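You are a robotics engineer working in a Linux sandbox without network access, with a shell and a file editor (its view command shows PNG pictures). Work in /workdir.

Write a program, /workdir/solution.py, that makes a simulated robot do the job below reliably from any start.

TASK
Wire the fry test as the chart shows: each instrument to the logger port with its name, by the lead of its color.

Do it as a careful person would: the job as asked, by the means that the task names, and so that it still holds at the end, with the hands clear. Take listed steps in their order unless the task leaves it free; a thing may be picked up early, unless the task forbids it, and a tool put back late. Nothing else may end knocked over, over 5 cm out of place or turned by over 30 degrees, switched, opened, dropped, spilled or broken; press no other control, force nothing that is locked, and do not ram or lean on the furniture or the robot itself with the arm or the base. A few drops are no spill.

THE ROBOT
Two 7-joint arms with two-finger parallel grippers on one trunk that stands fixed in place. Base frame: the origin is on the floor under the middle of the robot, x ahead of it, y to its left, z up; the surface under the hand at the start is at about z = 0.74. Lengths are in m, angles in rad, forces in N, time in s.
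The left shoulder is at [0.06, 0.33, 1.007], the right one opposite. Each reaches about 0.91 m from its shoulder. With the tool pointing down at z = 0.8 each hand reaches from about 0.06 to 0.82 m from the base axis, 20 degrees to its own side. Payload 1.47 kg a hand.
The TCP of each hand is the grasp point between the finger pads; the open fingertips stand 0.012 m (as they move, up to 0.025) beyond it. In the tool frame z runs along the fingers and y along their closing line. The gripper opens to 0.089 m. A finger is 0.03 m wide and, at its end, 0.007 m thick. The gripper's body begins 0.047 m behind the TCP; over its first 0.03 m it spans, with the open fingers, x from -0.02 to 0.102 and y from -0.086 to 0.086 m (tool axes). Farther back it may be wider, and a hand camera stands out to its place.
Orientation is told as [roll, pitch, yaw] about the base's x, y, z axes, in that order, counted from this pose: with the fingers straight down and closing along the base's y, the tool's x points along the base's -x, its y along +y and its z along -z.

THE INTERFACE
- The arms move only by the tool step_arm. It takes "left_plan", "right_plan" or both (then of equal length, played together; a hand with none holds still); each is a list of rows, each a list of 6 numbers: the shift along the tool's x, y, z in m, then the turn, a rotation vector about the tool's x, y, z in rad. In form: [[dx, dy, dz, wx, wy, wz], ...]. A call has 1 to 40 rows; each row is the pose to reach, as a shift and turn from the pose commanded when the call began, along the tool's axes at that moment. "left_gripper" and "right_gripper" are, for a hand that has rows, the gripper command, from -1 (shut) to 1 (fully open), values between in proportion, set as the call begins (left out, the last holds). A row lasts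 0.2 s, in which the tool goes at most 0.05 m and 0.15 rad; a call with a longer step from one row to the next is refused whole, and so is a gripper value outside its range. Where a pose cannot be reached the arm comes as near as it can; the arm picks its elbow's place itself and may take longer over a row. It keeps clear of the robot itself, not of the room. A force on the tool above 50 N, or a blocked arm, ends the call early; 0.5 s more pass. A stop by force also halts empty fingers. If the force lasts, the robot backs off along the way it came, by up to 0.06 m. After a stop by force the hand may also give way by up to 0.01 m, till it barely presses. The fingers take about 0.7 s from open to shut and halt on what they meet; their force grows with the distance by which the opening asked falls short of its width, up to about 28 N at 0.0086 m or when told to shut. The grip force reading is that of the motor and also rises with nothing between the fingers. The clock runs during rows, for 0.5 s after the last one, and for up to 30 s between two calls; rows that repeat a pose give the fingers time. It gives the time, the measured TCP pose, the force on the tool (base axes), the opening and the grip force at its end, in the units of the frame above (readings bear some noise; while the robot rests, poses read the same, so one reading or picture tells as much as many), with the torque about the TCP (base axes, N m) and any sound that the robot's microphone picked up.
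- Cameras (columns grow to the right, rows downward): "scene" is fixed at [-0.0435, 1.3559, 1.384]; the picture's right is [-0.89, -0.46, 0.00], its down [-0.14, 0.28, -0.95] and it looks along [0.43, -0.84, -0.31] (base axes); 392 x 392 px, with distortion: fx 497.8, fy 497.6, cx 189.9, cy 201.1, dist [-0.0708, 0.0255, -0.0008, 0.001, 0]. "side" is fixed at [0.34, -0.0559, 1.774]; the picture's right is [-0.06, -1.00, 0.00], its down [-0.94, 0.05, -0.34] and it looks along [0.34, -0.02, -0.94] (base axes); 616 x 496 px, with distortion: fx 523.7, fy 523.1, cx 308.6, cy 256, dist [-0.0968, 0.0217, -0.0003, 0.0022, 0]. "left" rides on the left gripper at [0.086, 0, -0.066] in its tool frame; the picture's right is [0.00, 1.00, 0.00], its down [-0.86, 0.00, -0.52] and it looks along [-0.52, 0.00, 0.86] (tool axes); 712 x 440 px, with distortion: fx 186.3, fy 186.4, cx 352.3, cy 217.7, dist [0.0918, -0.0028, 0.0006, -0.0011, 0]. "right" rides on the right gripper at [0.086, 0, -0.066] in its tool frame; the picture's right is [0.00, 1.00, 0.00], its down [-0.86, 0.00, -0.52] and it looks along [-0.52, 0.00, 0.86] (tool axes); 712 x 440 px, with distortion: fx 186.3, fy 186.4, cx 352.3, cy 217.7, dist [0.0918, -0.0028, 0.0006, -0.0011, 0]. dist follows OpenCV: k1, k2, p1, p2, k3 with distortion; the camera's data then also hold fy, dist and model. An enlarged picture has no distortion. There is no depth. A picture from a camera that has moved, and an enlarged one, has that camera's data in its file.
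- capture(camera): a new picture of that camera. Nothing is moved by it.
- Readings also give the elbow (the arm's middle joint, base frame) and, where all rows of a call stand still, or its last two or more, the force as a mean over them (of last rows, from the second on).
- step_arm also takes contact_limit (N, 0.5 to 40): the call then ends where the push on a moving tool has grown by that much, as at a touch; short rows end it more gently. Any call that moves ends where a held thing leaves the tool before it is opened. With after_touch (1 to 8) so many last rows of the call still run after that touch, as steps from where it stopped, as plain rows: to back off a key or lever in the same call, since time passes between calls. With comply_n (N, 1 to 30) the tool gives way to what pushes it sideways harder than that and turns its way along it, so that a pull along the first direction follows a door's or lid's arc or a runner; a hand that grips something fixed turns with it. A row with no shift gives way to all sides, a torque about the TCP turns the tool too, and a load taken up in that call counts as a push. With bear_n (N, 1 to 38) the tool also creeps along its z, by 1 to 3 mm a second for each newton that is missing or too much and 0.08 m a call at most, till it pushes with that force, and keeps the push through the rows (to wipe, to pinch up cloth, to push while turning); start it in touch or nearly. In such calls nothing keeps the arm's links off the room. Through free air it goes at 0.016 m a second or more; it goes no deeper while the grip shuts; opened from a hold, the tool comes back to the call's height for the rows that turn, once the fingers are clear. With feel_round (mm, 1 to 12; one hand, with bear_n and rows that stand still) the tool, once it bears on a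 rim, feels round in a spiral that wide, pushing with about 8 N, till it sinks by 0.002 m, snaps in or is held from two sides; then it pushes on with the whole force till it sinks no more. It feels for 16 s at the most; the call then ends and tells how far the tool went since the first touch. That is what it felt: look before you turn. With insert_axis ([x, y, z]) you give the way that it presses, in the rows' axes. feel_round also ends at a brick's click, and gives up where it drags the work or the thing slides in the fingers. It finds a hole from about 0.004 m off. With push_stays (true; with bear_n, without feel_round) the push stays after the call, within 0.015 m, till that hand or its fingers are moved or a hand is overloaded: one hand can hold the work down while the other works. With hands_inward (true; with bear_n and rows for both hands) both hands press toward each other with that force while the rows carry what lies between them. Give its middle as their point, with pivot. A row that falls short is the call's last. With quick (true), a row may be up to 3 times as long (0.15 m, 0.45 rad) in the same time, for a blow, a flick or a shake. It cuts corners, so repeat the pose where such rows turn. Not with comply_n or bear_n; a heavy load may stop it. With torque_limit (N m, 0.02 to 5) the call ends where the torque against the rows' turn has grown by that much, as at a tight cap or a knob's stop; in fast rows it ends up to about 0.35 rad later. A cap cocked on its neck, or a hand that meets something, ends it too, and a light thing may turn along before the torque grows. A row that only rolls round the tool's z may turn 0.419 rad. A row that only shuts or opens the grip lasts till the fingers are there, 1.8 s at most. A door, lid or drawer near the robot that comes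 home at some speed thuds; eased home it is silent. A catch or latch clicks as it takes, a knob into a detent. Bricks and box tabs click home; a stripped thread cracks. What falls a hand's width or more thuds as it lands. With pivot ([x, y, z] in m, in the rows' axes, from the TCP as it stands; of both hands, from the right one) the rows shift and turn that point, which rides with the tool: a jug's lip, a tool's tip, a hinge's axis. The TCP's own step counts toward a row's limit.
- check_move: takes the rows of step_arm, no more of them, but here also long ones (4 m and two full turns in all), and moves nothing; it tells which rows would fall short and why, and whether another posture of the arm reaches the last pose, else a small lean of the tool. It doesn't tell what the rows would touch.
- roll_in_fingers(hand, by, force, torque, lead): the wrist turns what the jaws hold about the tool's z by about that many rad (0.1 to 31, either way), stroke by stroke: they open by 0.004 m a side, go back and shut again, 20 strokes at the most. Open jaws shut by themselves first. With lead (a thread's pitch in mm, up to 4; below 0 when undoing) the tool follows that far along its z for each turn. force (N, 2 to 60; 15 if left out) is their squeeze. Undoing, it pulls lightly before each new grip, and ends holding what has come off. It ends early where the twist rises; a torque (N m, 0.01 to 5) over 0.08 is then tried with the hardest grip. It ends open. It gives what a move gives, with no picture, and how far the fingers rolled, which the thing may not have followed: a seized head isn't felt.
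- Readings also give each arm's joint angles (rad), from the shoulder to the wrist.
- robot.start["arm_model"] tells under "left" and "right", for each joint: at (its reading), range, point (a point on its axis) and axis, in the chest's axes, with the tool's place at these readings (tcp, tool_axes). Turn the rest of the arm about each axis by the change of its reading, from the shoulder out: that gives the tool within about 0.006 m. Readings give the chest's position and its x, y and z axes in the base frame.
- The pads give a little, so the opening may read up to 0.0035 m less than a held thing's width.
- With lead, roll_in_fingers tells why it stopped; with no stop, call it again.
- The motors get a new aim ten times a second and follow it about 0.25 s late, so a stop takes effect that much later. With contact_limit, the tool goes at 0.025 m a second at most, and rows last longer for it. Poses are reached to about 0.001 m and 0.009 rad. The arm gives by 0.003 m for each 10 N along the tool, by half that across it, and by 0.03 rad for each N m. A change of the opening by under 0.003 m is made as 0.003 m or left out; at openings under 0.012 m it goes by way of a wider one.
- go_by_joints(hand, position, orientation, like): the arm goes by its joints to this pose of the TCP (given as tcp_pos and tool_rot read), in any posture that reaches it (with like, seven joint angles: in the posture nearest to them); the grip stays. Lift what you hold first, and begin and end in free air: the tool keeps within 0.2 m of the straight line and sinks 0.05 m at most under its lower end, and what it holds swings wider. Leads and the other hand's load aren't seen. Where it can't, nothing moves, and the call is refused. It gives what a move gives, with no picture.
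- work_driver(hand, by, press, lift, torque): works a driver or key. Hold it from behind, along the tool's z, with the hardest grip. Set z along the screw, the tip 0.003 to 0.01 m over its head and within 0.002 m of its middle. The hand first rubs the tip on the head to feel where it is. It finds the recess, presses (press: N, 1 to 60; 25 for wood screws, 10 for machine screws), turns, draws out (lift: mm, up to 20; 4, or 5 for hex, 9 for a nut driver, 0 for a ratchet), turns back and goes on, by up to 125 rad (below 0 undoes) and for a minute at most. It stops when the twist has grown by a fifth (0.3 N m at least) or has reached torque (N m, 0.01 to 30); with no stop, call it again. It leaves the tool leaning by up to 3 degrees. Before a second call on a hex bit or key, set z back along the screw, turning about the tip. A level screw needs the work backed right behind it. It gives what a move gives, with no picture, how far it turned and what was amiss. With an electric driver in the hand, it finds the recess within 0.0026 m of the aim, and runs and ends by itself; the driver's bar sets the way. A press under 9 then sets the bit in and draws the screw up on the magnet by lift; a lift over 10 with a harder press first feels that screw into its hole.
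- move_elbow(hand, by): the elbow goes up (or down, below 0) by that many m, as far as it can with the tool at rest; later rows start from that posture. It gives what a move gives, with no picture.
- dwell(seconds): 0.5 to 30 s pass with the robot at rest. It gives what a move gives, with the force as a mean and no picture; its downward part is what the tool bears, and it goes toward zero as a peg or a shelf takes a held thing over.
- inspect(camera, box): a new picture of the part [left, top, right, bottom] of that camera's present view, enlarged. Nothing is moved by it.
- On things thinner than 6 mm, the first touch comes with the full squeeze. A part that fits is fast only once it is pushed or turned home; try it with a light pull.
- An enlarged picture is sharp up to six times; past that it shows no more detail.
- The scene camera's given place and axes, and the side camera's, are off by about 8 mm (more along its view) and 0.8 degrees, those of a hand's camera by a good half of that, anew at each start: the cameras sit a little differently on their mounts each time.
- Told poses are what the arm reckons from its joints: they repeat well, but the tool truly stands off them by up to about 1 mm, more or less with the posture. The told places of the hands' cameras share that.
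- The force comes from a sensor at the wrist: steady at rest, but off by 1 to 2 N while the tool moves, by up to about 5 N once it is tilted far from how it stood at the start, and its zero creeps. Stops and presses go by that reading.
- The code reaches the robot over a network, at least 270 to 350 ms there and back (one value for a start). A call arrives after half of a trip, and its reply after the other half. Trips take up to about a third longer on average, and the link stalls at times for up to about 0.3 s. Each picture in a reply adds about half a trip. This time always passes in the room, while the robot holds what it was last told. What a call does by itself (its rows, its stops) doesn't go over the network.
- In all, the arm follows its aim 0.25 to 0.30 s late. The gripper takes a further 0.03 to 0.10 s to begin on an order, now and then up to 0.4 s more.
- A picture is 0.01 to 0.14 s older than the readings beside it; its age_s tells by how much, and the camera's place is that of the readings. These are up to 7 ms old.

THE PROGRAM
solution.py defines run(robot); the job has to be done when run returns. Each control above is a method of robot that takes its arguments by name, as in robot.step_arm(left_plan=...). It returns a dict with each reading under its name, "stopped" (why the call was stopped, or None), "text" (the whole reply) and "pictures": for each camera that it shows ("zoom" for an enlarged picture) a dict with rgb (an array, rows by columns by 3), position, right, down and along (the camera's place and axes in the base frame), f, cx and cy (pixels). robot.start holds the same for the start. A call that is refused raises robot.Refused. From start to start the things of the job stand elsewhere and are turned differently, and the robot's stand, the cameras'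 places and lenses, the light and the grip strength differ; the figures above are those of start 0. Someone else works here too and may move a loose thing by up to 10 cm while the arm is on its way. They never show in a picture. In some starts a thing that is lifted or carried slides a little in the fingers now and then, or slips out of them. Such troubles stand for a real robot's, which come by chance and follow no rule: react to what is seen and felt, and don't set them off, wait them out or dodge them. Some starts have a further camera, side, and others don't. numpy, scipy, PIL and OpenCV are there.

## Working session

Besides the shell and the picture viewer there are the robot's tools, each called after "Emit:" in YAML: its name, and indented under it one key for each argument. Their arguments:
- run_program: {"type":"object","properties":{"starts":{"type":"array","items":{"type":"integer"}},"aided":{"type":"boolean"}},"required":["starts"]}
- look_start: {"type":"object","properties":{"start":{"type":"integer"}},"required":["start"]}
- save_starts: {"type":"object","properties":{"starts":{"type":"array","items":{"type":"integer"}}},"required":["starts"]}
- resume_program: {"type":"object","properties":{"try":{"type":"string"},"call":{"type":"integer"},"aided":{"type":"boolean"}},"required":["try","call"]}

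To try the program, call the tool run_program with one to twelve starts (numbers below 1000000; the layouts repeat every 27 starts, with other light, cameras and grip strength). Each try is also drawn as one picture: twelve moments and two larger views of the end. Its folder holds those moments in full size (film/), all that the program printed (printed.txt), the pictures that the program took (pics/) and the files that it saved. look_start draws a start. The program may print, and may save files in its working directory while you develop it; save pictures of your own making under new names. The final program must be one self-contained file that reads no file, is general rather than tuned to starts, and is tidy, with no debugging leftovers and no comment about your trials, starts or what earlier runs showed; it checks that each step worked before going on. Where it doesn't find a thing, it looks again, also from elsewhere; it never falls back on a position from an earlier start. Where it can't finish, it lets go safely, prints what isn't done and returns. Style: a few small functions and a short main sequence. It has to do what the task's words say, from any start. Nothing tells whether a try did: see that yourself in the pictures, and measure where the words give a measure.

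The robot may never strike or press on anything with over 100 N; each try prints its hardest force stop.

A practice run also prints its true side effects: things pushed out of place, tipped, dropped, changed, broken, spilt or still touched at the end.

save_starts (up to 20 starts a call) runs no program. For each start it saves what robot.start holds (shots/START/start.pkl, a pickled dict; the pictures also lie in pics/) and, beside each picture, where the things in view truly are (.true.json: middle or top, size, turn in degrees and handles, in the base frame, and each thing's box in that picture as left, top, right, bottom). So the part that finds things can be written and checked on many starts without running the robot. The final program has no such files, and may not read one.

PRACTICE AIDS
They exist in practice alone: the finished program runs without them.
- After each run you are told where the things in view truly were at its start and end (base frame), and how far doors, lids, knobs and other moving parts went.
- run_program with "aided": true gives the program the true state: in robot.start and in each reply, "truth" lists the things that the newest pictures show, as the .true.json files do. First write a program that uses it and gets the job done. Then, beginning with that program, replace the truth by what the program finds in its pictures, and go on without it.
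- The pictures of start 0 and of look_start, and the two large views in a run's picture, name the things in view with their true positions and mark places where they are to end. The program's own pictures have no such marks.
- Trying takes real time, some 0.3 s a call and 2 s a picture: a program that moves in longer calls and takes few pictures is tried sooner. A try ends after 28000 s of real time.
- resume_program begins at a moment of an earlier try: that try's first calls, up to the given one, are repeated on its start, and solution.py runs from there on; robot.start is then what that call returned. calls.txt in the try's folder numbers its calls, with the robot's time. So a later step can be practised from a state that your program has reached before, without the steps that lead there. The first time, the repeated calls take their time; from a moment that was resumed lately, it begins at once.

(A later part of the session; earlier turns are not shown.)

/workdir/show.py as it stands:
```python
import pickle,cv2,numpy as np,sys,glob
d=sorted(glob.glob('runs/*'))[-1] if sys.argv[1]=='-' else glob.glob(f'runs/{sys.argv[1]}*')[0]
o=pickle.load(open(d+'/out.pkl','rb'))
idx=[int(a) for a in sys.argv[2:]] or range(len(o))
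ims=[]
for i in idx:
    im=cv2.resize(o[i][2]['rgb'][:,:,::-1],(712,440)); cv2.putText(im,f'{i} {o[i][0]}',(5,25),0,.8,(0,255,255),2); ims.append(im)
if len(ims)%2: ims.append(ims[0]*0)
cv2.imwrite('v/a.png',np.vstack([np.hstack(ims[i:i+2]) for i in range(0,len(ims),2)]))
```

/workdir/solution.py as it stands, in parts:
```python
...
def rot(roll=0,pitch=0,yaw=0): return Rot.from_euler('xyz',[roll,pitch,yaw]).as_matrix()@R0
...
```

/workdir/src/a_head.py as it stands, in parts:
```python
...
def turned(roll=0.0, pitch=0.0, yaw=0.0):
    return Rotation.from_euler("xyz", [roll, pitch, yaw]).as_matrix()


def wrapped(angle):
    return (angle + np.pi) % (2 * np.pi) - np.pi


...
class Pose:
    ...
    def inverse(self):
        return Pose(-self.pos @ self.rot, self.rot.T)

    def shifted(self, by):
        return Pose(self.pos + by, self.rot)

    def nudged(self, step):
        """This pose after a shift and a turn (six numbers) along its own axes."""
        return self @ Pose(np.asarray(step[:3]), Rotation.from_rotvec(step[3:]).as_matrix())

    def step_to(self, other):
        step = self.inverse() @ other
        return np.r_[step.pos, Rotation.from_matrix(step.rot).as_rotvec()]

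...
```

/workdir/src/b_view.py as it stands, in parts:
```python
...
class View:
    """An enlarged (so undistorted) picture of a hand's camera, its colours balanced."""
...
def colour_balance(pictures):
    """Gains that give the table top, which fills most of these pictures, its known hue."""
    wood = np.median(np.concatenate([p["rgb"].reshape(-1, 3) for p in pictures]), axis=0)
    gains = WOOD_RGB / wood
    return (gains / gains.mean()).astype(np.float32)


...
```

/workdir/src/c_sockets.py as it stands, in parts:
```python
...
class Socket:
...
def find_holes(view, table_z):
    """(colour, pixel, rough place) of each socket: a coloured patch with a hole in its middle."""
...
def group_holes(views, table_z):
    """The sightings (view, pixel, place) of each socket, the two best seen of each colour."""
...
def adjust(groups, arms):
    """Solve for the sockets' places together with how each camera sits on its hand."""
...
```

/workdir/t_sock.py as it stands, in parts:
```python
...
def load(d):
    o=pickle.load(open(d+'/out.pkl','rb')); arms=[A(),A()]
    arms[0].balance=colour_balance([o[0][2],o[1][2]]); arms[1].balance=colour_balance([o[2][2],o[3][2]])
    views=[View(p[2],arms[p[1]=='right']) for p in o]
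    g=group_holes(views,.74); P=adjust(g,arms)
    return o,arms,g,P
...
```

View /workdir/v/a.png

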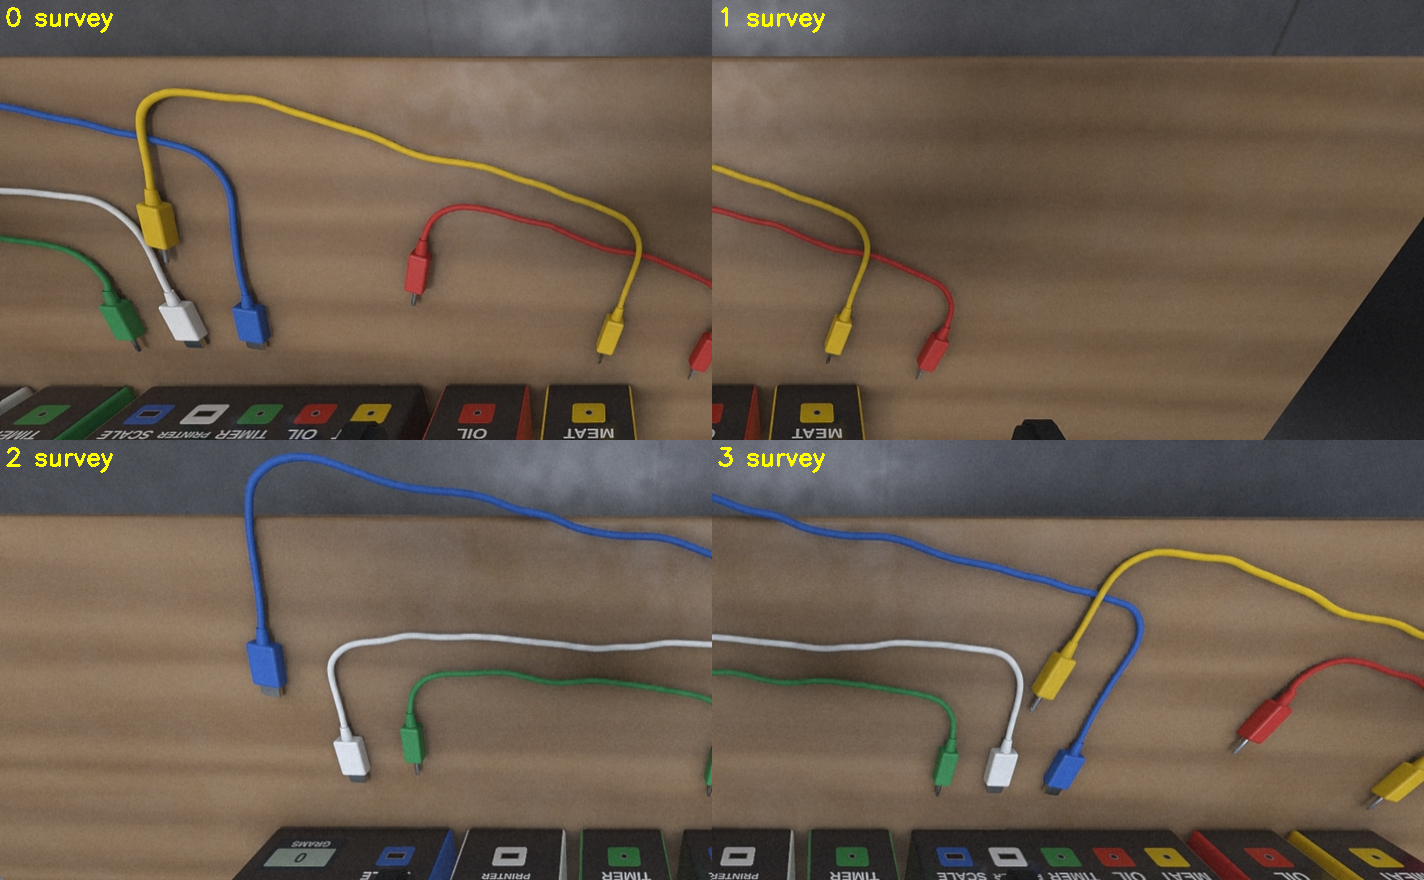

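```bash
cd /workdir; python3 -c "
import pickle
for d in ('004','005','006'):
    o=pickle.load(open(f'runs/{d}_start0/out.pkl','rb'))
    print(d,[(i,x[0],x[1]) for i,x in enumerate(o)])
"; sed -n '/^def run/,$p' runs/006_start0/solution.py
```

```text
004 [(0, 'log', 'left'), (1, 'log', 'left'), (2, 'log', 'left'), (3, 'log', 'left'), (4, 'log', 'left'), (5, 'log', 'left'), (6, 'log', 'left'), (7, 'blue', 'left'), (8, 'blue', 'left'), (9, 'blue', 'left'), (10, 'blue', 'left'), (11, 'red', 'left'), (12, 'red', 'left'), (13, 'red', 'left'), (14, 'red', 'left'), (15, 'fing', 'left'), (16, 'fing', 'left'), (17, 'fing', 'left'), (18, 'fing', 'left'), (19, 'fing', 'left'), (20, 'scene', 'scene')]
005 [(0, 'redtop', 'left'), (1, 'bluetop', 'left'), (2, 'pre', 'left'), (3, 'closed', 'left'), (4, 'held', 'left'), (5, 'near', 'left'), (6, 'scene', 'scene'), (7, 'ins', 'left'), (8, 'ins2', 'left'), (9, 'open', 'left'), (10, 'end', 'left')]
006 [(0, 'held', 'right'), (1, 'held2', 'right'), (2, 'end', 'right'), (3, 'held', 'left'), (4, 'held2', 'left'), (5, 'end', 'left'), (6, 'side', 'side')]
def run(robot):
    L=Hand(robot,'left'); R=Hand(robot,'right')
    Z=(0,0,0)
    offs=[(0,0,Z),(1,0,Z),(2,0,Z),(3,0,Z),(-1,0,Z),(-2,0,Z),(-3,0,Z),(0,1,Z),(0,2,Z),(0,3,Z),(0,-1,Z),(0,-2,Z),(0,-3,Z),(0,0,(0,5,0)),(0,0,(0,0,5)),(0,0,(5,0,0))]
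    trial(R,(.652,-.031),np.radians(-12),np.array([.7158,-.1140,.777]),.0155,.009,.011,offs)
    R.go([.5,-.35,.95],rot())
    trial(L,(.612,.101),np.radians(-19),np.array([.7158,.0121,.777]),.013,.014,.013,offs)
    L.go([.45,.35,1.0],rot())
    r=robot.inspect(camera='side',box=[100,200,500,400]); OUT.append(('side','side',r['pictures']['zoom'],{})); pickle.dump(OUT,open('out.pkl','wb'))
```

```bash
cd /workdir; python3 show.py 005_start0 0 2 3 4 5 7; sed -n '/^def run/,$p' runs/005_start0/solution.py; sed -n '/^def trial/,/^def run/p' runs/006_start0/solution.py
```

```text
def run(robot):
    L=Hand(robot,'left')
    L.go([.70,.08,.85],rot(0,-.15,0),gap=.089,hold=1); L.shot('redtop',[.612,.101,.745],6)
    L.go([.69,.0,.85],rot(0,-.25,0),hold=1); L.shot('bluetop',[.652,-.031,.745],6)
    L.go([.6,.16,.80],rot(0,-.3,0),gap=.03)
    for g in (.03,.0135):
        L.go([.62,.17,.775],rot(0,-.3,0),gap=g,hold=3)
        L.go([.62,.17,.755],rot(0,-.3,0),step=.002,contact_limit=3,tag='touch')
        L.take(robot.dwell(seconds=.5)); L.say('dwell')
        z=L.p[2]
    yaw=np.radians(-19); a=np.array([np.cos(yaw),np.sin(yaw),0])
    c=np.array([.612,.101,0])
    L.go([.62,.17,.80],gap=.03)
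    g=c+a*(.013-.0235)
    L.go(g+[0,0,.80],rot(0,-.3,yaw),hold=1)
    L.go(g+[0,0,z+.002],rot(0,-.3,yaw),hold=1); L.shot('pre',c+[0,0,.746],6)
    L.go(L.p,gap=0,hold=3,tag='close'); L.shot('closed',c+[0,0,.746],6)
    L.go(g+[0,0,.80],rot(0,-.3,yaw),hold=1)
    tip=np.array([.0235+.014,0,.7465-(z+.002)])
    S=np.array([.7158,.0121,.777])
    L.go(S-tip+[-.03,0,0],rot(0,-.3,0),hold=1); L.shot('held',L.p+tip*.7,6)
    L.go(S-tip+[-.004,0,0],rot(0,-.3,0),hold=1); L.shot('near',L.p+tip*.7,6)
    r=robot.inspect(camera='scene',box=[130,180,230,280]); OUT.append(('scene','scene',r['pictures']['zoom'],{}))
    L.go(S-tip+[.02,0,0],rot(0,-.3,0),step=.001,contact_limit=4,tag='ins'); L.shot('ins',L.p+tip*.7,6)
    L.go(S-tip+[.025,0,0],rot(0,-.3,0),step=.001,contact_limit=30,tag='ins2'); print(L.last['text']); L.shot('ins2',L.p+tip*.7,6)
    L.go(L.p,gap=.03,hold=3,tag='open'); L.shot('open',L.p+tip*.7,6)
    L.go(L.p+[-.02,0,.05]); L.shot('end')
def trial(H,c,yaw,S,front,pin,h,offs):
    a=np.array([np.cos(yaw),np.sin(yaw),0]); g=np.array([*c,0])+a*(front-.0235)
    H.go(g+[0,0,.82],rot(0,-.3,yaw),gap=.032); settle(H,4)
    H.go(g+[0,0,.7705],rot(0,-.3,yaw)); settle(H,3)
    H.go(H.p,gap=0,hold=1,tag='close'); z=H.p[2]
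    H.go(g+[0,0,.81]); 
    tip=np.array([.0235+pin,0,.74+h/2-z])
    H.go(S-tip+[-.02,0,0],rot(0,-.3,0)); settle(H,3); H.shot('held',H.p+tip*.5,6)
    for dy,dz,ang in offs:
        D=Rot.from_euler('xyz',np.radians(ang)).as_matrix(); t=D@tip; R=D@rot(0,-.3,0)
        o=np.array([0,dy,dz])*1e-3
        fine(H,S-t+o+[-.004,0,0],R)
        e=H.p+H.R@R.T@t-S
        H.go(H.p+[.012,0,0],step=.001,contact_limit=4,tag='#')
        f=H.p+H.R@R.T@t-S
        print('OFF',dy,dz,ang,'before',e*1e3,'after',f*1e3,H.last[H.name+'_contact_force'],H.last.get('heard'))
        H.go(H.p+[-.008,0,0],tag='#')
    H.shot('held2',H.p+tip*.5,6)
    fine(H,S-tip+[-.004,0,0],rot(0,-.3,0))
    for k in range(10):
        H.go(H.p+[.003,0,0],rot(0,-.3,0),step=.001,hold=2,tag='push')
        if H.last.get('heard') or H.last[H.name+'_contact_force'][0]<-35: break
    H.go(H.p,gap=.03,hold=1,tag='open')
    H.go(H.p+[-.02,0,.06]); H.shot('end',S,3)
def run(robot):
```

View /workdir/v/a.png

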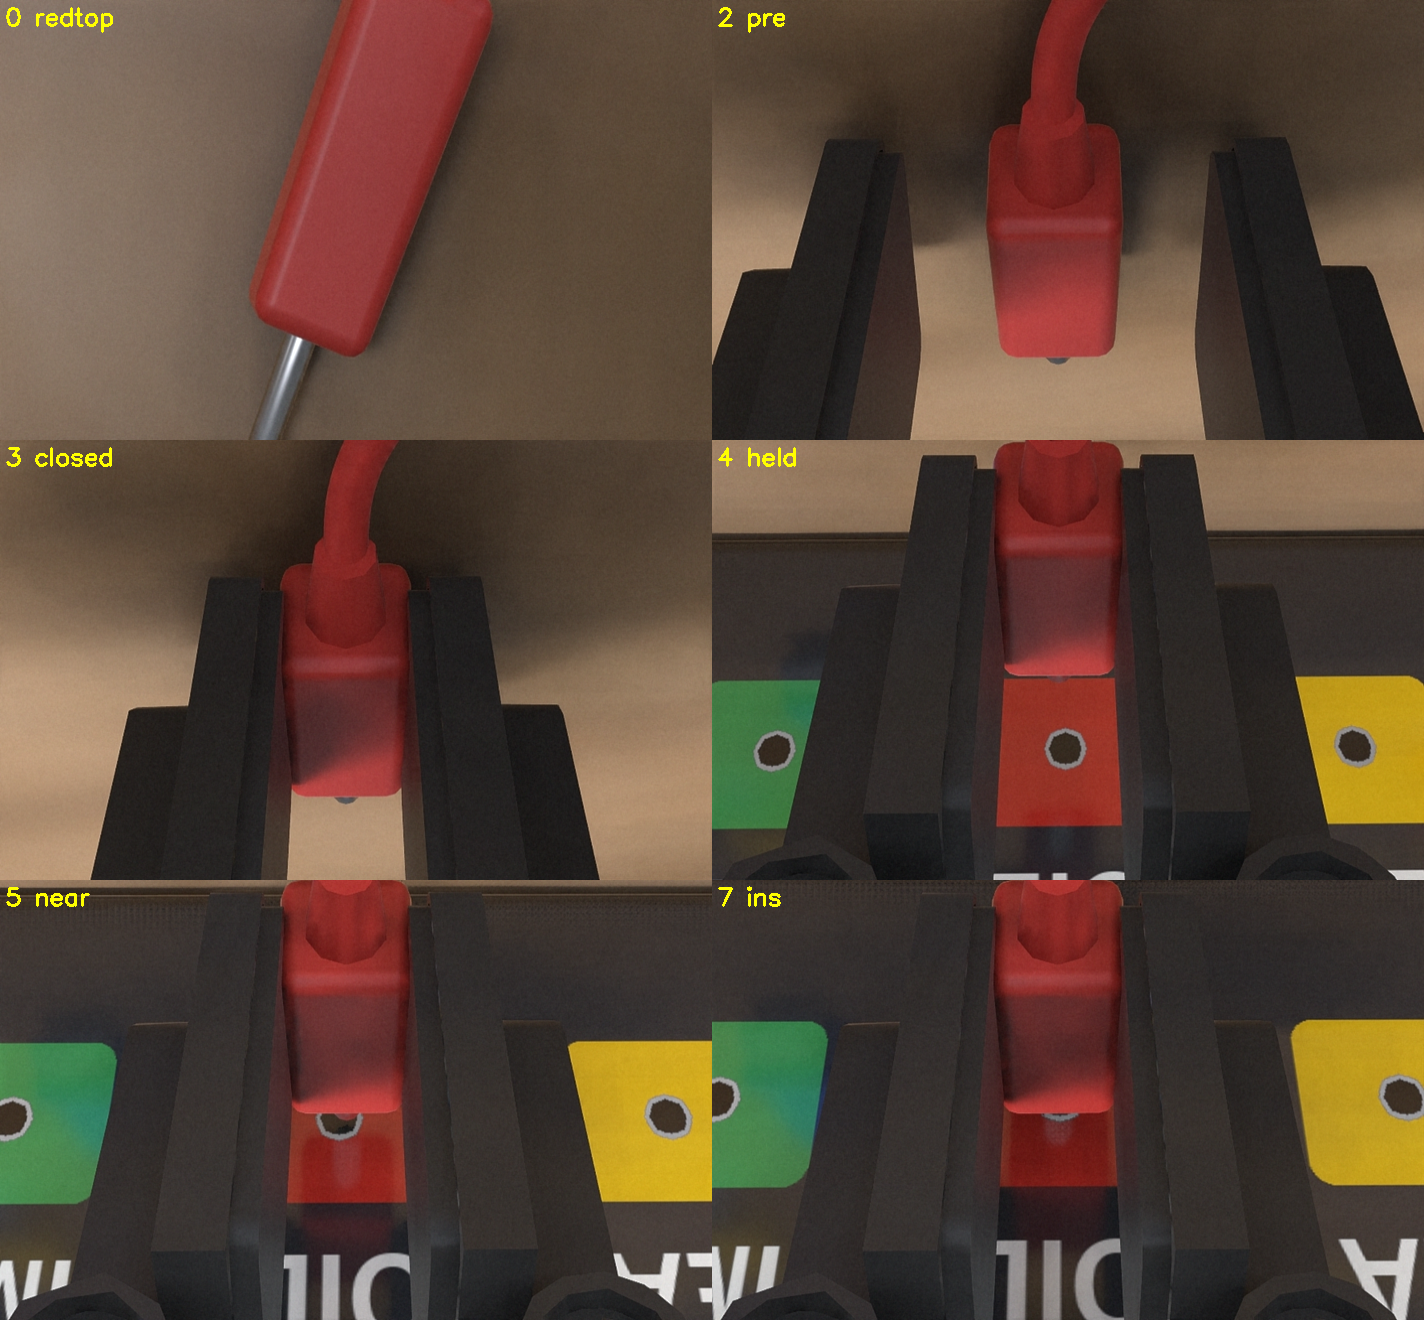

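```bash
cd /workdir; python3 show.py 004_start0 1 5 7 9; cp v/a.png v/b.png; python3 show.py 006_start0 0 1
```

```text
(no output)
```

View /workdir/v/b.png

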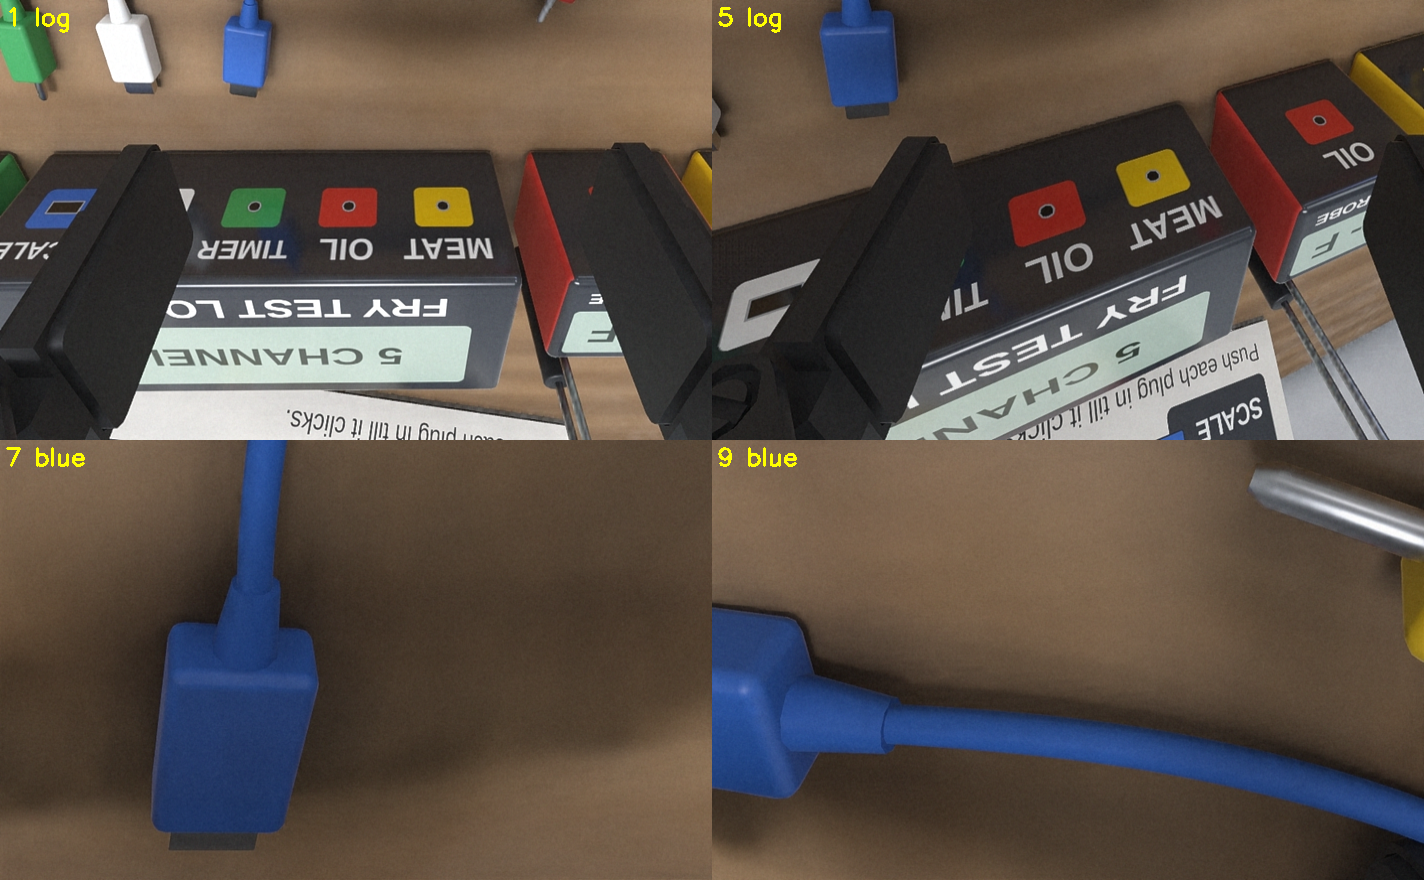

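View /workdir/v/a.png

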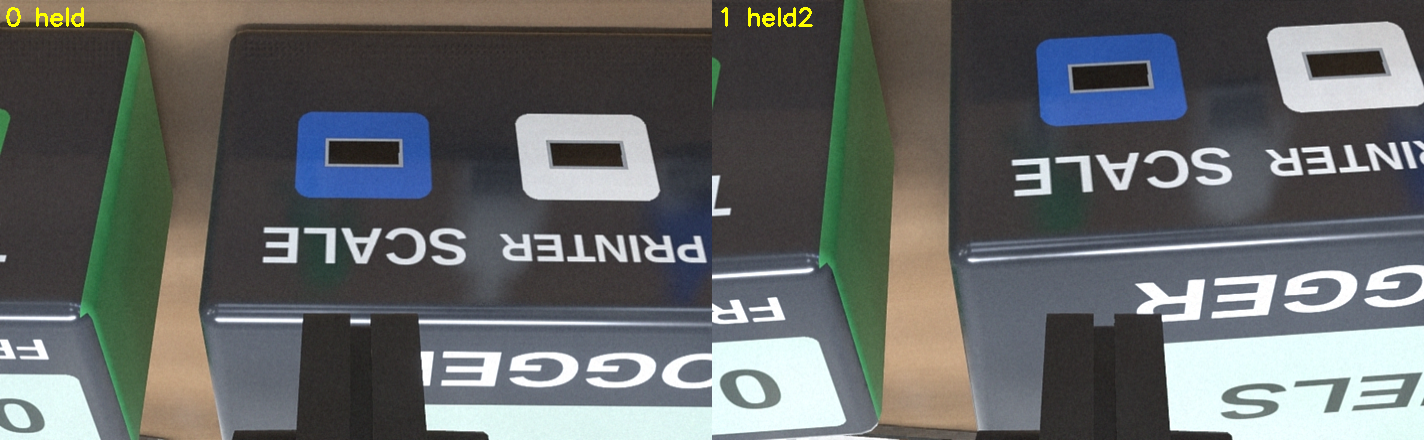

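```bash
cd /workdir; python3 -c "
import pickle,cv2,numpy as np
a=pickle.load(open('runs/004_start0/out.pkl','rb'))[20][2]['rgb']; b=pickle.load(open('runs/005_start0/out.pkl','rb'))[6][2]['rgb']
cv2.imwrite('v/a.png',np.hstack([cv2.resize(a,(600,600)),cv2.resize(b,(600,600))])[:,:,::-1])
o=pickle.load(open('runs/007_start0/out.pkl','rb'))
print(o[0][4][:3]); print({k:v for k,v in o[0][3].items() if k not in('text','truth')})
"; ls shots/0/pics; cat runs/007_start0/calls.txt | head -5
```

```text
[{'name': 'yellow lead', 'centre': [0.542, 0.11, 0.744], 'corners': [[0.581, 0.251, 0.745], [0.5, -0.029, 0.745], [0.554, -0.055, 0.747], [0.641, 0.243, 0.747]], 'top_z': 0.747}, {'name': 'yellow plug', 'centre': [0.665, 0.235, 0.747], 'size': [0.013, 0.013, 0.054], 'yaw': -106.0, 'tilt': 89, 'foot_top_z': [0.74, 0.754]}, {'name': 'yellow plug', 'centre': [0.577, -0.062, 0.747], 'size': [0.013, 0.013, 0.054], 'yaw': -106.0, 'tilt': 89, 'foot_top_z': [0.74, 0.754]}]
{'stopped': None, 'time': 1.8, 'left_tcp_pos': [0.5604, 0.2201, 0.9696], 'left_tool_rot': [-0.002, 0.002, 0.0], 'left_contact_force': [0.0, 0.3, -0.2], 'left_wrist_torque': [-0.06, -0.01, 0.0], 'left_finger_gap': 0.0888, 'left_grip_force': 0.1, 'left_joint angles': [0.414, 0.143, -0.209, 1.862, 0.035, 1.14, -2.951], 'left_elbow': [0.149, 0.3032, 1.29], 'right_tcp_pos': [0.5348, -0.3622, 1.0093], 'right_tool_rot': [0.0, -0.002, 0.002], 'right_contact_force': [0.0, 0.0, -0.2], 'right_wrist_torque': [-0.01, -0.01, 0.0], 'right_finger_gap': 0.0888, 'right_grip_force': 0.0, 'right_joint angles': [-1.738, -0.429, 1.461, 1.906, 0.443, 1.311, 2.73], 'right_elbow': [0.131, -0.2229, 1.276], 'chest position': [-0.0, 0.0001, 1.007], 'chest axes': [[1.0, 0.0, 0.0], [0.0, 1.0, 0.0], [0.0, 0.0, 1.0]]}
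000_left.json
000_left.png
000_left.true.json
000_right.json
000_right.png
000_right.true.json
000_scene.json
000_scene.png
000_scene.true.json
000_side.json
000_side.png
000_side.true.json
1 1.8 s go_by_joints
2 9.2 s go_by_joints
3 9.5 s inspect
4 10.0 s inspect
5 10.5 s inspect
```

View /workdir/v/a.png

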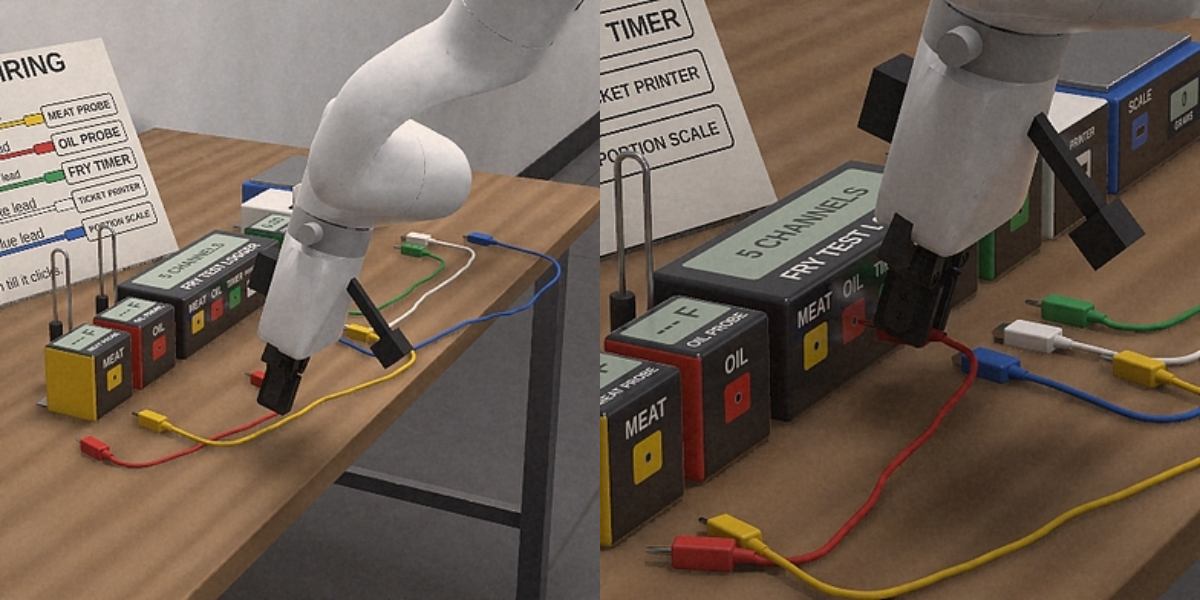

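```bash
cd /workdir; cat > src/d_arm.py <<'EOF'
# ------------------------------------------------------------------ arms

FINGERS_DOWN = np.diag([-1.0, 1.0, -1.0])
HAND_CAMERA = Pose(np.array([0.0866, 0.0, -0.0667]), Rotation.from_euler("YZ", [-0.543, np.pi / 2]).as_matrix())
WIDE_OPEN = 0.089
POSTURE = [0.5, 0.2, -0.2, 1.8, 0.0, 1.2, -2.75]    # elbow up, wrist free to turn outward


def tool_pose(pos, roll=0.0, pitch=0.0, yaw=0.0):
    return Pose(np.array(pos, float), turned(roll, pitch, yaw) @ FINGERS_DOWN)


class Arm:
    def __init__(self, robot, name, side):
        self.robot, self.name, self.side = robot, name, side
        self.lookout = tool_pose([0.56, 0.22 * side, 0.97])
        self.aside = tool_pose([0.50, 0.45 * side, 0.99])
        self.mount_error, self.balance = np.zeros(6), np.ones(3, np.float32)
        self.lens = robot.start["pictures"][name]
        self.heed(robot.start)

    def heed(self, reply, aim=None):
        """Take in a reply. `aim` is the commanded pose, which the next rows count from."""
        self.reply = reply
        self.pose = tool_pose(reply[f"{self.name}_tcp_pos"], *reply[f"{self.name}_tool_rot"])
        self.gap = reply[f"{self.name}_finger_gap"]
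        self.force = np.array(reply[f"{self.name}_contact_force"])
        self.aim = aim or self.pose

    def rows(self, goals, pace=0.04):
        """Rows that lead in straight lines through the given poses."""
        rows, start = [], self.aim
        for goal in goals:
            step = start.step_to(goal)
            count = int(max(np.linalg.norm(step[:3]) / pace, np.linalg.norm(step[3:]) / 0.13)) + 1
            rows += [self.aim.step_to(start.nudged(step * k / count)).tolist() for k in range(1, count + 1)]
            start = goal
        return rows

    def move(self, *goals, gap=None, pace=0.04, hold=0, **options):
        """Go through the poses; tells whether the hand got there."""
        rows = self.rows(goals, pace)
        options[f"{self.name}_plan"] = rows + rows[-1:] * hold
        if gap is not None:
            options[f"{self.name}_gripper"] = 2 * gap / WIDE_OPEN - 1
        reply = self.robot.step_arm(**options)
        arrived = not reply["stopped"] and not any("out of reach" in key for key in reply)
        self.heed(reply, goals[-1] if arrived and "bear_n" not in options else None)
        return arrived

    def settle_at(self, goal, **options):
        """Go to a pose, and make up for what the readings say is missing."""
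        arrived = self.move(goal, hold=1, **options)
        miss = self.pose.step_to(goal)
        if arrived and np.linalg.norm(miss[:3]) > 0.0005:
            arrived = self.move(self.aim.nudged(miss), hold=1, **options)
        return arrived

    def set_gap(self, gap):
        self.move(self.aim, gap=gap, hold=2)

    def reaches(self, *goals):
        reply = self.robot.check_move(**{f"{self.name}_plan": self.rows(goals, 0.05)[:40]})
        return not any("fall short" in key for key in reply)

    def go_to_lookout(self):
        self.heed(self.robot.go_by_joints(hand=self.name, position=self.lookout.pos.tolist(),
                                          orientation=[0, 0, 0], like=POSTURE))

    def picture(self, box):
        return self.robot.inspect(camera=self.name, box=[float(b) for b in box])["pictures"]["zoom"]

    def look_at(self, point, zoom):
        x, y, z = (self.pose @ HAND_CAMERA).nudged(self.mount_error).inverse().at(point)
        flat = np.array([x, y]) / z
        middle = [self.lens["cx"], self.lens["cy"]] + self.lens["f"] * flat * (1 + 0.09 * flat @ flat)
        size = np.array(self.lens["rgb"].shape[1::-1])
        half = size / zoom / 2
        middle = np.clip(middle, half, size - half)
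        return View(self.picture(np.r_[middle - half, middle + half]), self)


EOF
cat > src/z_debug.py <<'EOF'


# ================================================================== development only
import pickle, time, traceback
np.set_printoptions(precision=4, suppress=True, linewidth=200)
_log = open("log.txt", "w"); _rec = open("rec.pkl", "wb"); _print = print
def print(*a):
    _print("##", *a, file=_log, flush=True)
def log(*a):
    _print("--", *a, file=_log, flush=True)
class Recorder:
    def __init__(s, robot):
        s.robot, s.start, s.Refused, s.n, s.truth = robot, robot.start, robot.Refused, 0, None
        pickle.dump(("start", {}, dict(robot.start)), _rec)
    def __getattr__(s, name):
        def call(**kw):
            s.n += 1
            try:
                r = getattr(s.robot, name)(**kw)
            except s.Refused as e:
                _print(s.n, name, "REFUSED", e, file=_log, flush=True); pickle.dump((name, kw, str(e)), _rec); raise
            if r.get("truth"): s.truth = r["truth"]
            pickle.dump((name, kw, dict(r)), _rec); _rec.flush()
            h = kw.get("hand") or kw.get("camera") or ("left" if "left_plan" in kw else "right")
            opts = {k: (len(v) if k.endswith("plan") else np.round(v, 2).tolist() if k != "hand" and k != "camera" else v) for k, v in kw.items() if k not in ("like", "box")}
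            extra = {k: v for k, v in r.items() if not k.startswith(("time", "left_", "right_", "chest", "text", "pictures", "truth")) and v is not None and "allow" not in k}
            rd = [r.get(f"{h}_{k}") for k in ("tcp_pos", "tool_rot", "contact_force", "finger_gap")] if name not in ("inspect", "check_move", "capture") else []
            _print(s.n, r.get("time"), name, *[f"{k}={v}" for k, v in opts.items()], *rd, extra or "", file=_log, flush=True)
            return r
        return call
_run = run
def run(robot):
    global REC
    REC = Recorder(robot)
    try:
        _run(REC)
    except Exception:
        _print(traceback.format_exc(), file=_log, flush=True); _print(traceback.format_exc()[-600:])
EOF
python3 - <<'EOF'
from scipy.spatial.transform import Rotation
import numpy as np
print(Rotation.from_euler("YZ", [-0.543, np.pi / 2]).as_matrix().T.round(3))
import pickle
d=pickle.load(open('/workdir/shots/0/start.pkl','rb'))
print({k:v for k,v in d['pictures']['left'].items() if k!='rgb'})
print(d['arm_model']['left']['range'])
EOF
```

```text
[[ 0.     1.     0.   ]
 [-0.856  0.    -0.517]
 [-0.517  0.     0.856]]
{'position': array([0.2857, 0.1213, 1.1413]), 'right': array([1.e-04, 1.e+00, 1.e-03]), 'down': array([ 8.562e-01, -6.000e-04,  5.167e-01]), 'along': array([ 0.5167,  0.0009, -0.8562]), 'f': 186.3, 'cx': 352.3, 'cy': 217.7, 'fy': 186.4, 'dist': array([ 0.0918, -0.0028,  0.0006, -0.0011,  0.    ]), 'model': 'radial', 'age_s': 0.071}
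[[-3.05433, 3.05433], [-2.02458, 2.05949], [-3.05433, 3.05433], [-0.05236, 3.15905], [-3.05433, 3.05433], [-1.65806, 3.10669], [-3.05433, 3.05433]]
```

```bash
cd /workdir; cat > src/t_job.py <<'EOF'
# ------------------------------------------------------------------ job (aided mechanics test)
GRIP_PITCH, GRIP_BEHIND, GRIP_HEIGHT = -0.3, 0.0245, 0.0302
TABLE = [0.74]

@dataclass
class Plug:
    colour: str
    pose: Pose

def survey_pictures(arm):
    return [arm.picture(box) for box in ([100, 80, 380, 270], [330, 80, 610, 270])]

def find_sockets(arms):
    views = []
    for arm in arms:
        arm.go_to_lookout()
    for arm in arms:
        pictures = survey_pictures(arm)
        arm.balance = colour_balance(pictures)
        views += [View(p, arm) for p in pictures]
    rough = np.array([place for view in views for _, _, place in find_holes(view, 0.74)])
    for arm, other in (arms, arms[::-1]):
        other.move(other.aside)
        end = arm.side * np.max(arm.side * rough[:, 1])
        for share, *angles in ((.9, 0, -.45, 0), (.75, 0, -.1, 0), (.75, -.35, -.3, 0), (.55, .35, -.3, 0), (.35, 0, -.3, .6), (.1, 0, -.45, 0)):
            target = np.median(rough, axis=0); target[1] = share * end
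            tool = tool_pose(target, *np.multiply(angles, [arm.side, 1, arm.side]))
            arm.move(tool.shifted(target - (tool @ HAND_CAMERA).at([0, 0, 0.19])), hold=1)
            views.append(arm.look_at(target, 2))
        arm.move(arm.lookout)
    groups = group_holes(views, 0.74)
    places = adjust(groups, arms)
    log("sockets", [(c, len(g)) for c, g in groups], places.tolist(), [a.mount_error.tolist() for a in arms], [a.balance.tolist() for a in arms])
    pickle.dump(("cal", {}, ([c for c, g in groups], places, [a.mount_error for a in arms], [a.balance for a in arms])), _rec)
    return [Socket(c, Pose(p, np.eye(3))) for (c, _), p in zip(groups, places)]

def true_plugs(truth):
    out = []
    for t in truth:
        if t["name"].endswith("plug"):
            c = t["name"].split()[0]; yaw = wrapped(np.radians(t["yaw"] + 90))
            pose = Pose(np.array(t["centre"]), turned(yaw=yaw)).nudged([0.013 if SHAPES[c] is ROUND else 0.0155, 0, 0, 0, 0, 0])
            out.append(Plug(c, pose))
    return out

def find_plugs(arms, sockets):
    plugs = []
    for arm in arms:
        arm.move(arm.lookout, gap=WIDE_OPEN, hold=1)
    for arm in arms:
        for box in ([100, 80, 380, 270], [330, 80, 610, 270]):
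            arm.picture(box)
            for p in true_plugs(REC.truth):
                if not any(q.colour == p.colour and np.linalg.norm(q.pose.pos - p.pose.pos) < .01 for q in plugs):
                    plugs.append(p)
    loose = [p for p in plugs if not any(s.colour == p.colour and np.linalg.norm(s.pose.pos - p.pose.pos) < .005 for s in sockets)]
    log("loose", [(p.colour, p.pose.pos.round(3).tolist(), round(np.degrees(p.pose.yaw))) for p in loose])
    return loose

def grip_pose(plug):
    pos = plug.pose.at([-GRIP_BEHIND, 0, 0]); pos[2] = TABLE[0] + GRIP_HEIGHT
    return tool_pose(pos, 0, GRIP_PITCH, plug.pose.yaw)

def pick(arm, plug):
    grip = grip_pose(plug)
    high = grip.shifted(UP * 0.09 + [.04, 0, 0])
    arm.move(high, gap=0.03, hold=1); arm.look_at(plug.pose.at([-.015, 0, 0]), 4)
    arm.move(grip.shifted(UP * 0.05), hold=1); arm.look_at(plug.pose.at([-.015, 0, 0]), 4)
    same = [p for p in true_plugs(REC.truth) if p.colour == plug.colour and p.pose.pos[2] < .765]
    plug = min(same, key=lambda p: np.linalg.norm(p.pose.pos - plug.pose.pos))
    if np.linalg.norm(grip_pose(plug).pos - grip.pos) > .003: log("MOVED", plug)
    grip = grip_pose(plug)
    arm.move(grip.shifted(UP * 0.025))
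    arm.move(grip, contact_limit=5, pace=.005, hold=1); arm.look_at(plug.pose.at([-.018, 0, 0]), 6)
    arm.set_gap(0); arm.look_at(plug.pose.at([-.018, 0, 0]), 6)
    if abs(arm.gap - SHAPES[plug.colour].width) > .002:
        log("BADGRIP", arm.gap); arm.set_gap(.03); arm.move(grip.shifted(UP * .1)); return None
    h = SHAPES[plug.colour].height
    held = grip.inverse() @ Pose(np.r_[plug.pose.pos[:2], TABLE[0] + h / 2], turned(yaw=plug.pose.yaw))
    held.pos = held.pos + grip.rot.T @ UP * (grip.pos[2] - arm.pose.pos[2])
    return held

def carry(arm, held, place):
    goal = place @ held.inverse()
    up = arm.aim.shifted(UP * .055); up.pos[0] = min(up.pos[0], .66)
    over = Pose(np.r_[goal.pos[:2], up.pos[2]], goal.rot)
    arm.move(arm.aim.shifted(UP * .02), up, over, pace=.02)
    return goal

def insert(arm, held, socket):
    pin = SHAPES[socket.colour].pin
    arm.settle_at(carry(arm, held, socket.pose.shifted([-.035, 0, 0])), pace=.02)
    arm.look_at((arm.pose @ held).at([-.010, 0, 0]), 6)
    if arm.gap < .008:
        log("DROPPED"); return False
    home = socket.pose @ held.inverse()
    arm.settle_at(home.shifted([-pin - .004, 0, 0]), pace=.01)
    depth = lambda: round(1e3 * (pin + (arm.pose @ held).pos[0] - socket.pose.pos[0]), 1)
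    arm.move(arm.aim.shifted([.014, 0, 0]), pace=.001, contact_limit=4)
    log("touch", socket.colour, depth(), ((arm.pose @ held).pos - socket.pose.pos) * 1e3)
    axis = (arm.aim.rot.T @ [1, 0, 0]).tolist()
    if depth() > 2.5:
        arm.move(arm.aim.shifted([pin + .004, 0, 0]), pace=.001, contact_limit=40)
    else:
        arm.move(arm.aim, hold=4, bear_n=38, feel_round=4, insert_axis=axis)
        log(arm.reply["text"][:600])
    snap = "snap" in str(arm.reply.get("heard"))
    log("pushed", socket.colour, depth(), snap)
    arm.set_gap(.03)
    arm.move(arm.aim.shifted([-.005, 0, .04]), hold=1); arm.look_at(socket.pose.at([-.015, 0, 0]), 4)
    return snap

def park(arm, held, place):
    goal = carry(arm, held, place)
    arm.move(goal.shifted(UP * .015)); arm.move(goal.shifted(UP * .001), pace=.005, contact_limit=5)
    arm.set_gap(.03)

def pairs(plugs, sockets):
    for colour in COLOURS:
        ps = sorted((p for p in plugs if p.colour == colour), key=lambda p: p.pose.pos[1])
        ss = sorted((s for s in sockets if s.colour == colour and not s.filled), key=lambda s: s.pose.pos[1])
        yield from zip(ps, ss)

def run(robot):
    arms = [Arm(robot, "left", 1), Arm(robot, "right", -1)]
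    sockets = find_sockets(arms)
    TABLE[0] = np.median([s.pose.pos[2] for s in sockets]) - 0.0363
    ys = sorted(s.pose.pos[1] for s in sockets); y0 = ys[5]
    log("y0", y0)
    parks = 0
    for _ in range(16):
        plugs = find_plugs(arms, sockets)
        todo = list(pairs(plugs, sockets))
        if not todo: break
        def blockers(plug, socket):
            out = []
            for p in plugs:
                c = p.pose.at([-.015, 0, 0]); d = (c[1] - socket.pose.pos[1]) * (1 if socket.colour in ("yellow", "red") else -1)
                inner = abs(socket.pose.pos[1] - y0) < .1
                if p is not plug and c[0] > .57 and (-.03 < d < .11 if inner else abs(d) < .03): out.append(p)
            return out
        def cost(ps):
            off = abs(ps[1].pose.pos[1] - y0)
            return (off > .1, len(blockers(*ps)), -off if off < .1 else off)
        plug, socket = min(todo, key=cost)
        place = None
        if blockers(plug, socket) and parks < 4:
            parks += 1
            plug = blockers(plug, socket)[0]; socket = [s for p, s in todo if p is plug][0]
            cands = [np.array([x, y, TABLE[0] + SHAPES[plug.colour].height / 2]) for x in (.56, .58, .6, .62, .64, .66) for y in y0 + np.arange(-.03, .031, .01)]
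            place = Pose(max(cands, key=lambda c: min(.045, min(np.linalg.norm((c - p.pose.pos) * [.6, 1, 0]) for p in plugs if p is not plug)) - .05 * np.linalg.norm(c - plug.pose.pos)), np.eye(3))
        goal_y = (place or socket.pose).pos[1]
        arm, other = arms if goal_y + .3 * plug.pose.pos[1] > 0 else arms[::-1]
        log("DO", plug.colour, plug.pose.pos, "park" if place else "plug", goal_y, arm.name)
        other.move(other.aside)
        held = pick(arm, plug)
        if held and place: park(arm, held, place)
        elif held: socket.filled = insert(arm, held, socket)
        arm.move(Pose(np.r_[arm.aim.pos[0] - .01, arm.aim.pos[1], .88], arm.aim.rot), gap=.03)
    log("END", [(s.colour, s.filled) for s in sockets])
EOF
cat > build.sh <<'EOF'
#!/bin/bash
# usage: build.sh part...   (concatenates src parts into solution.py)
cd /workdir; for p in "$@"; do cat src/$p*.py; done > solution.py; python3 -m py_compile solution.py
EOF
chmod +x build.sh; ./build.sh a_ b_ c_ d_ t_job z_
```

```text
(no output)
```

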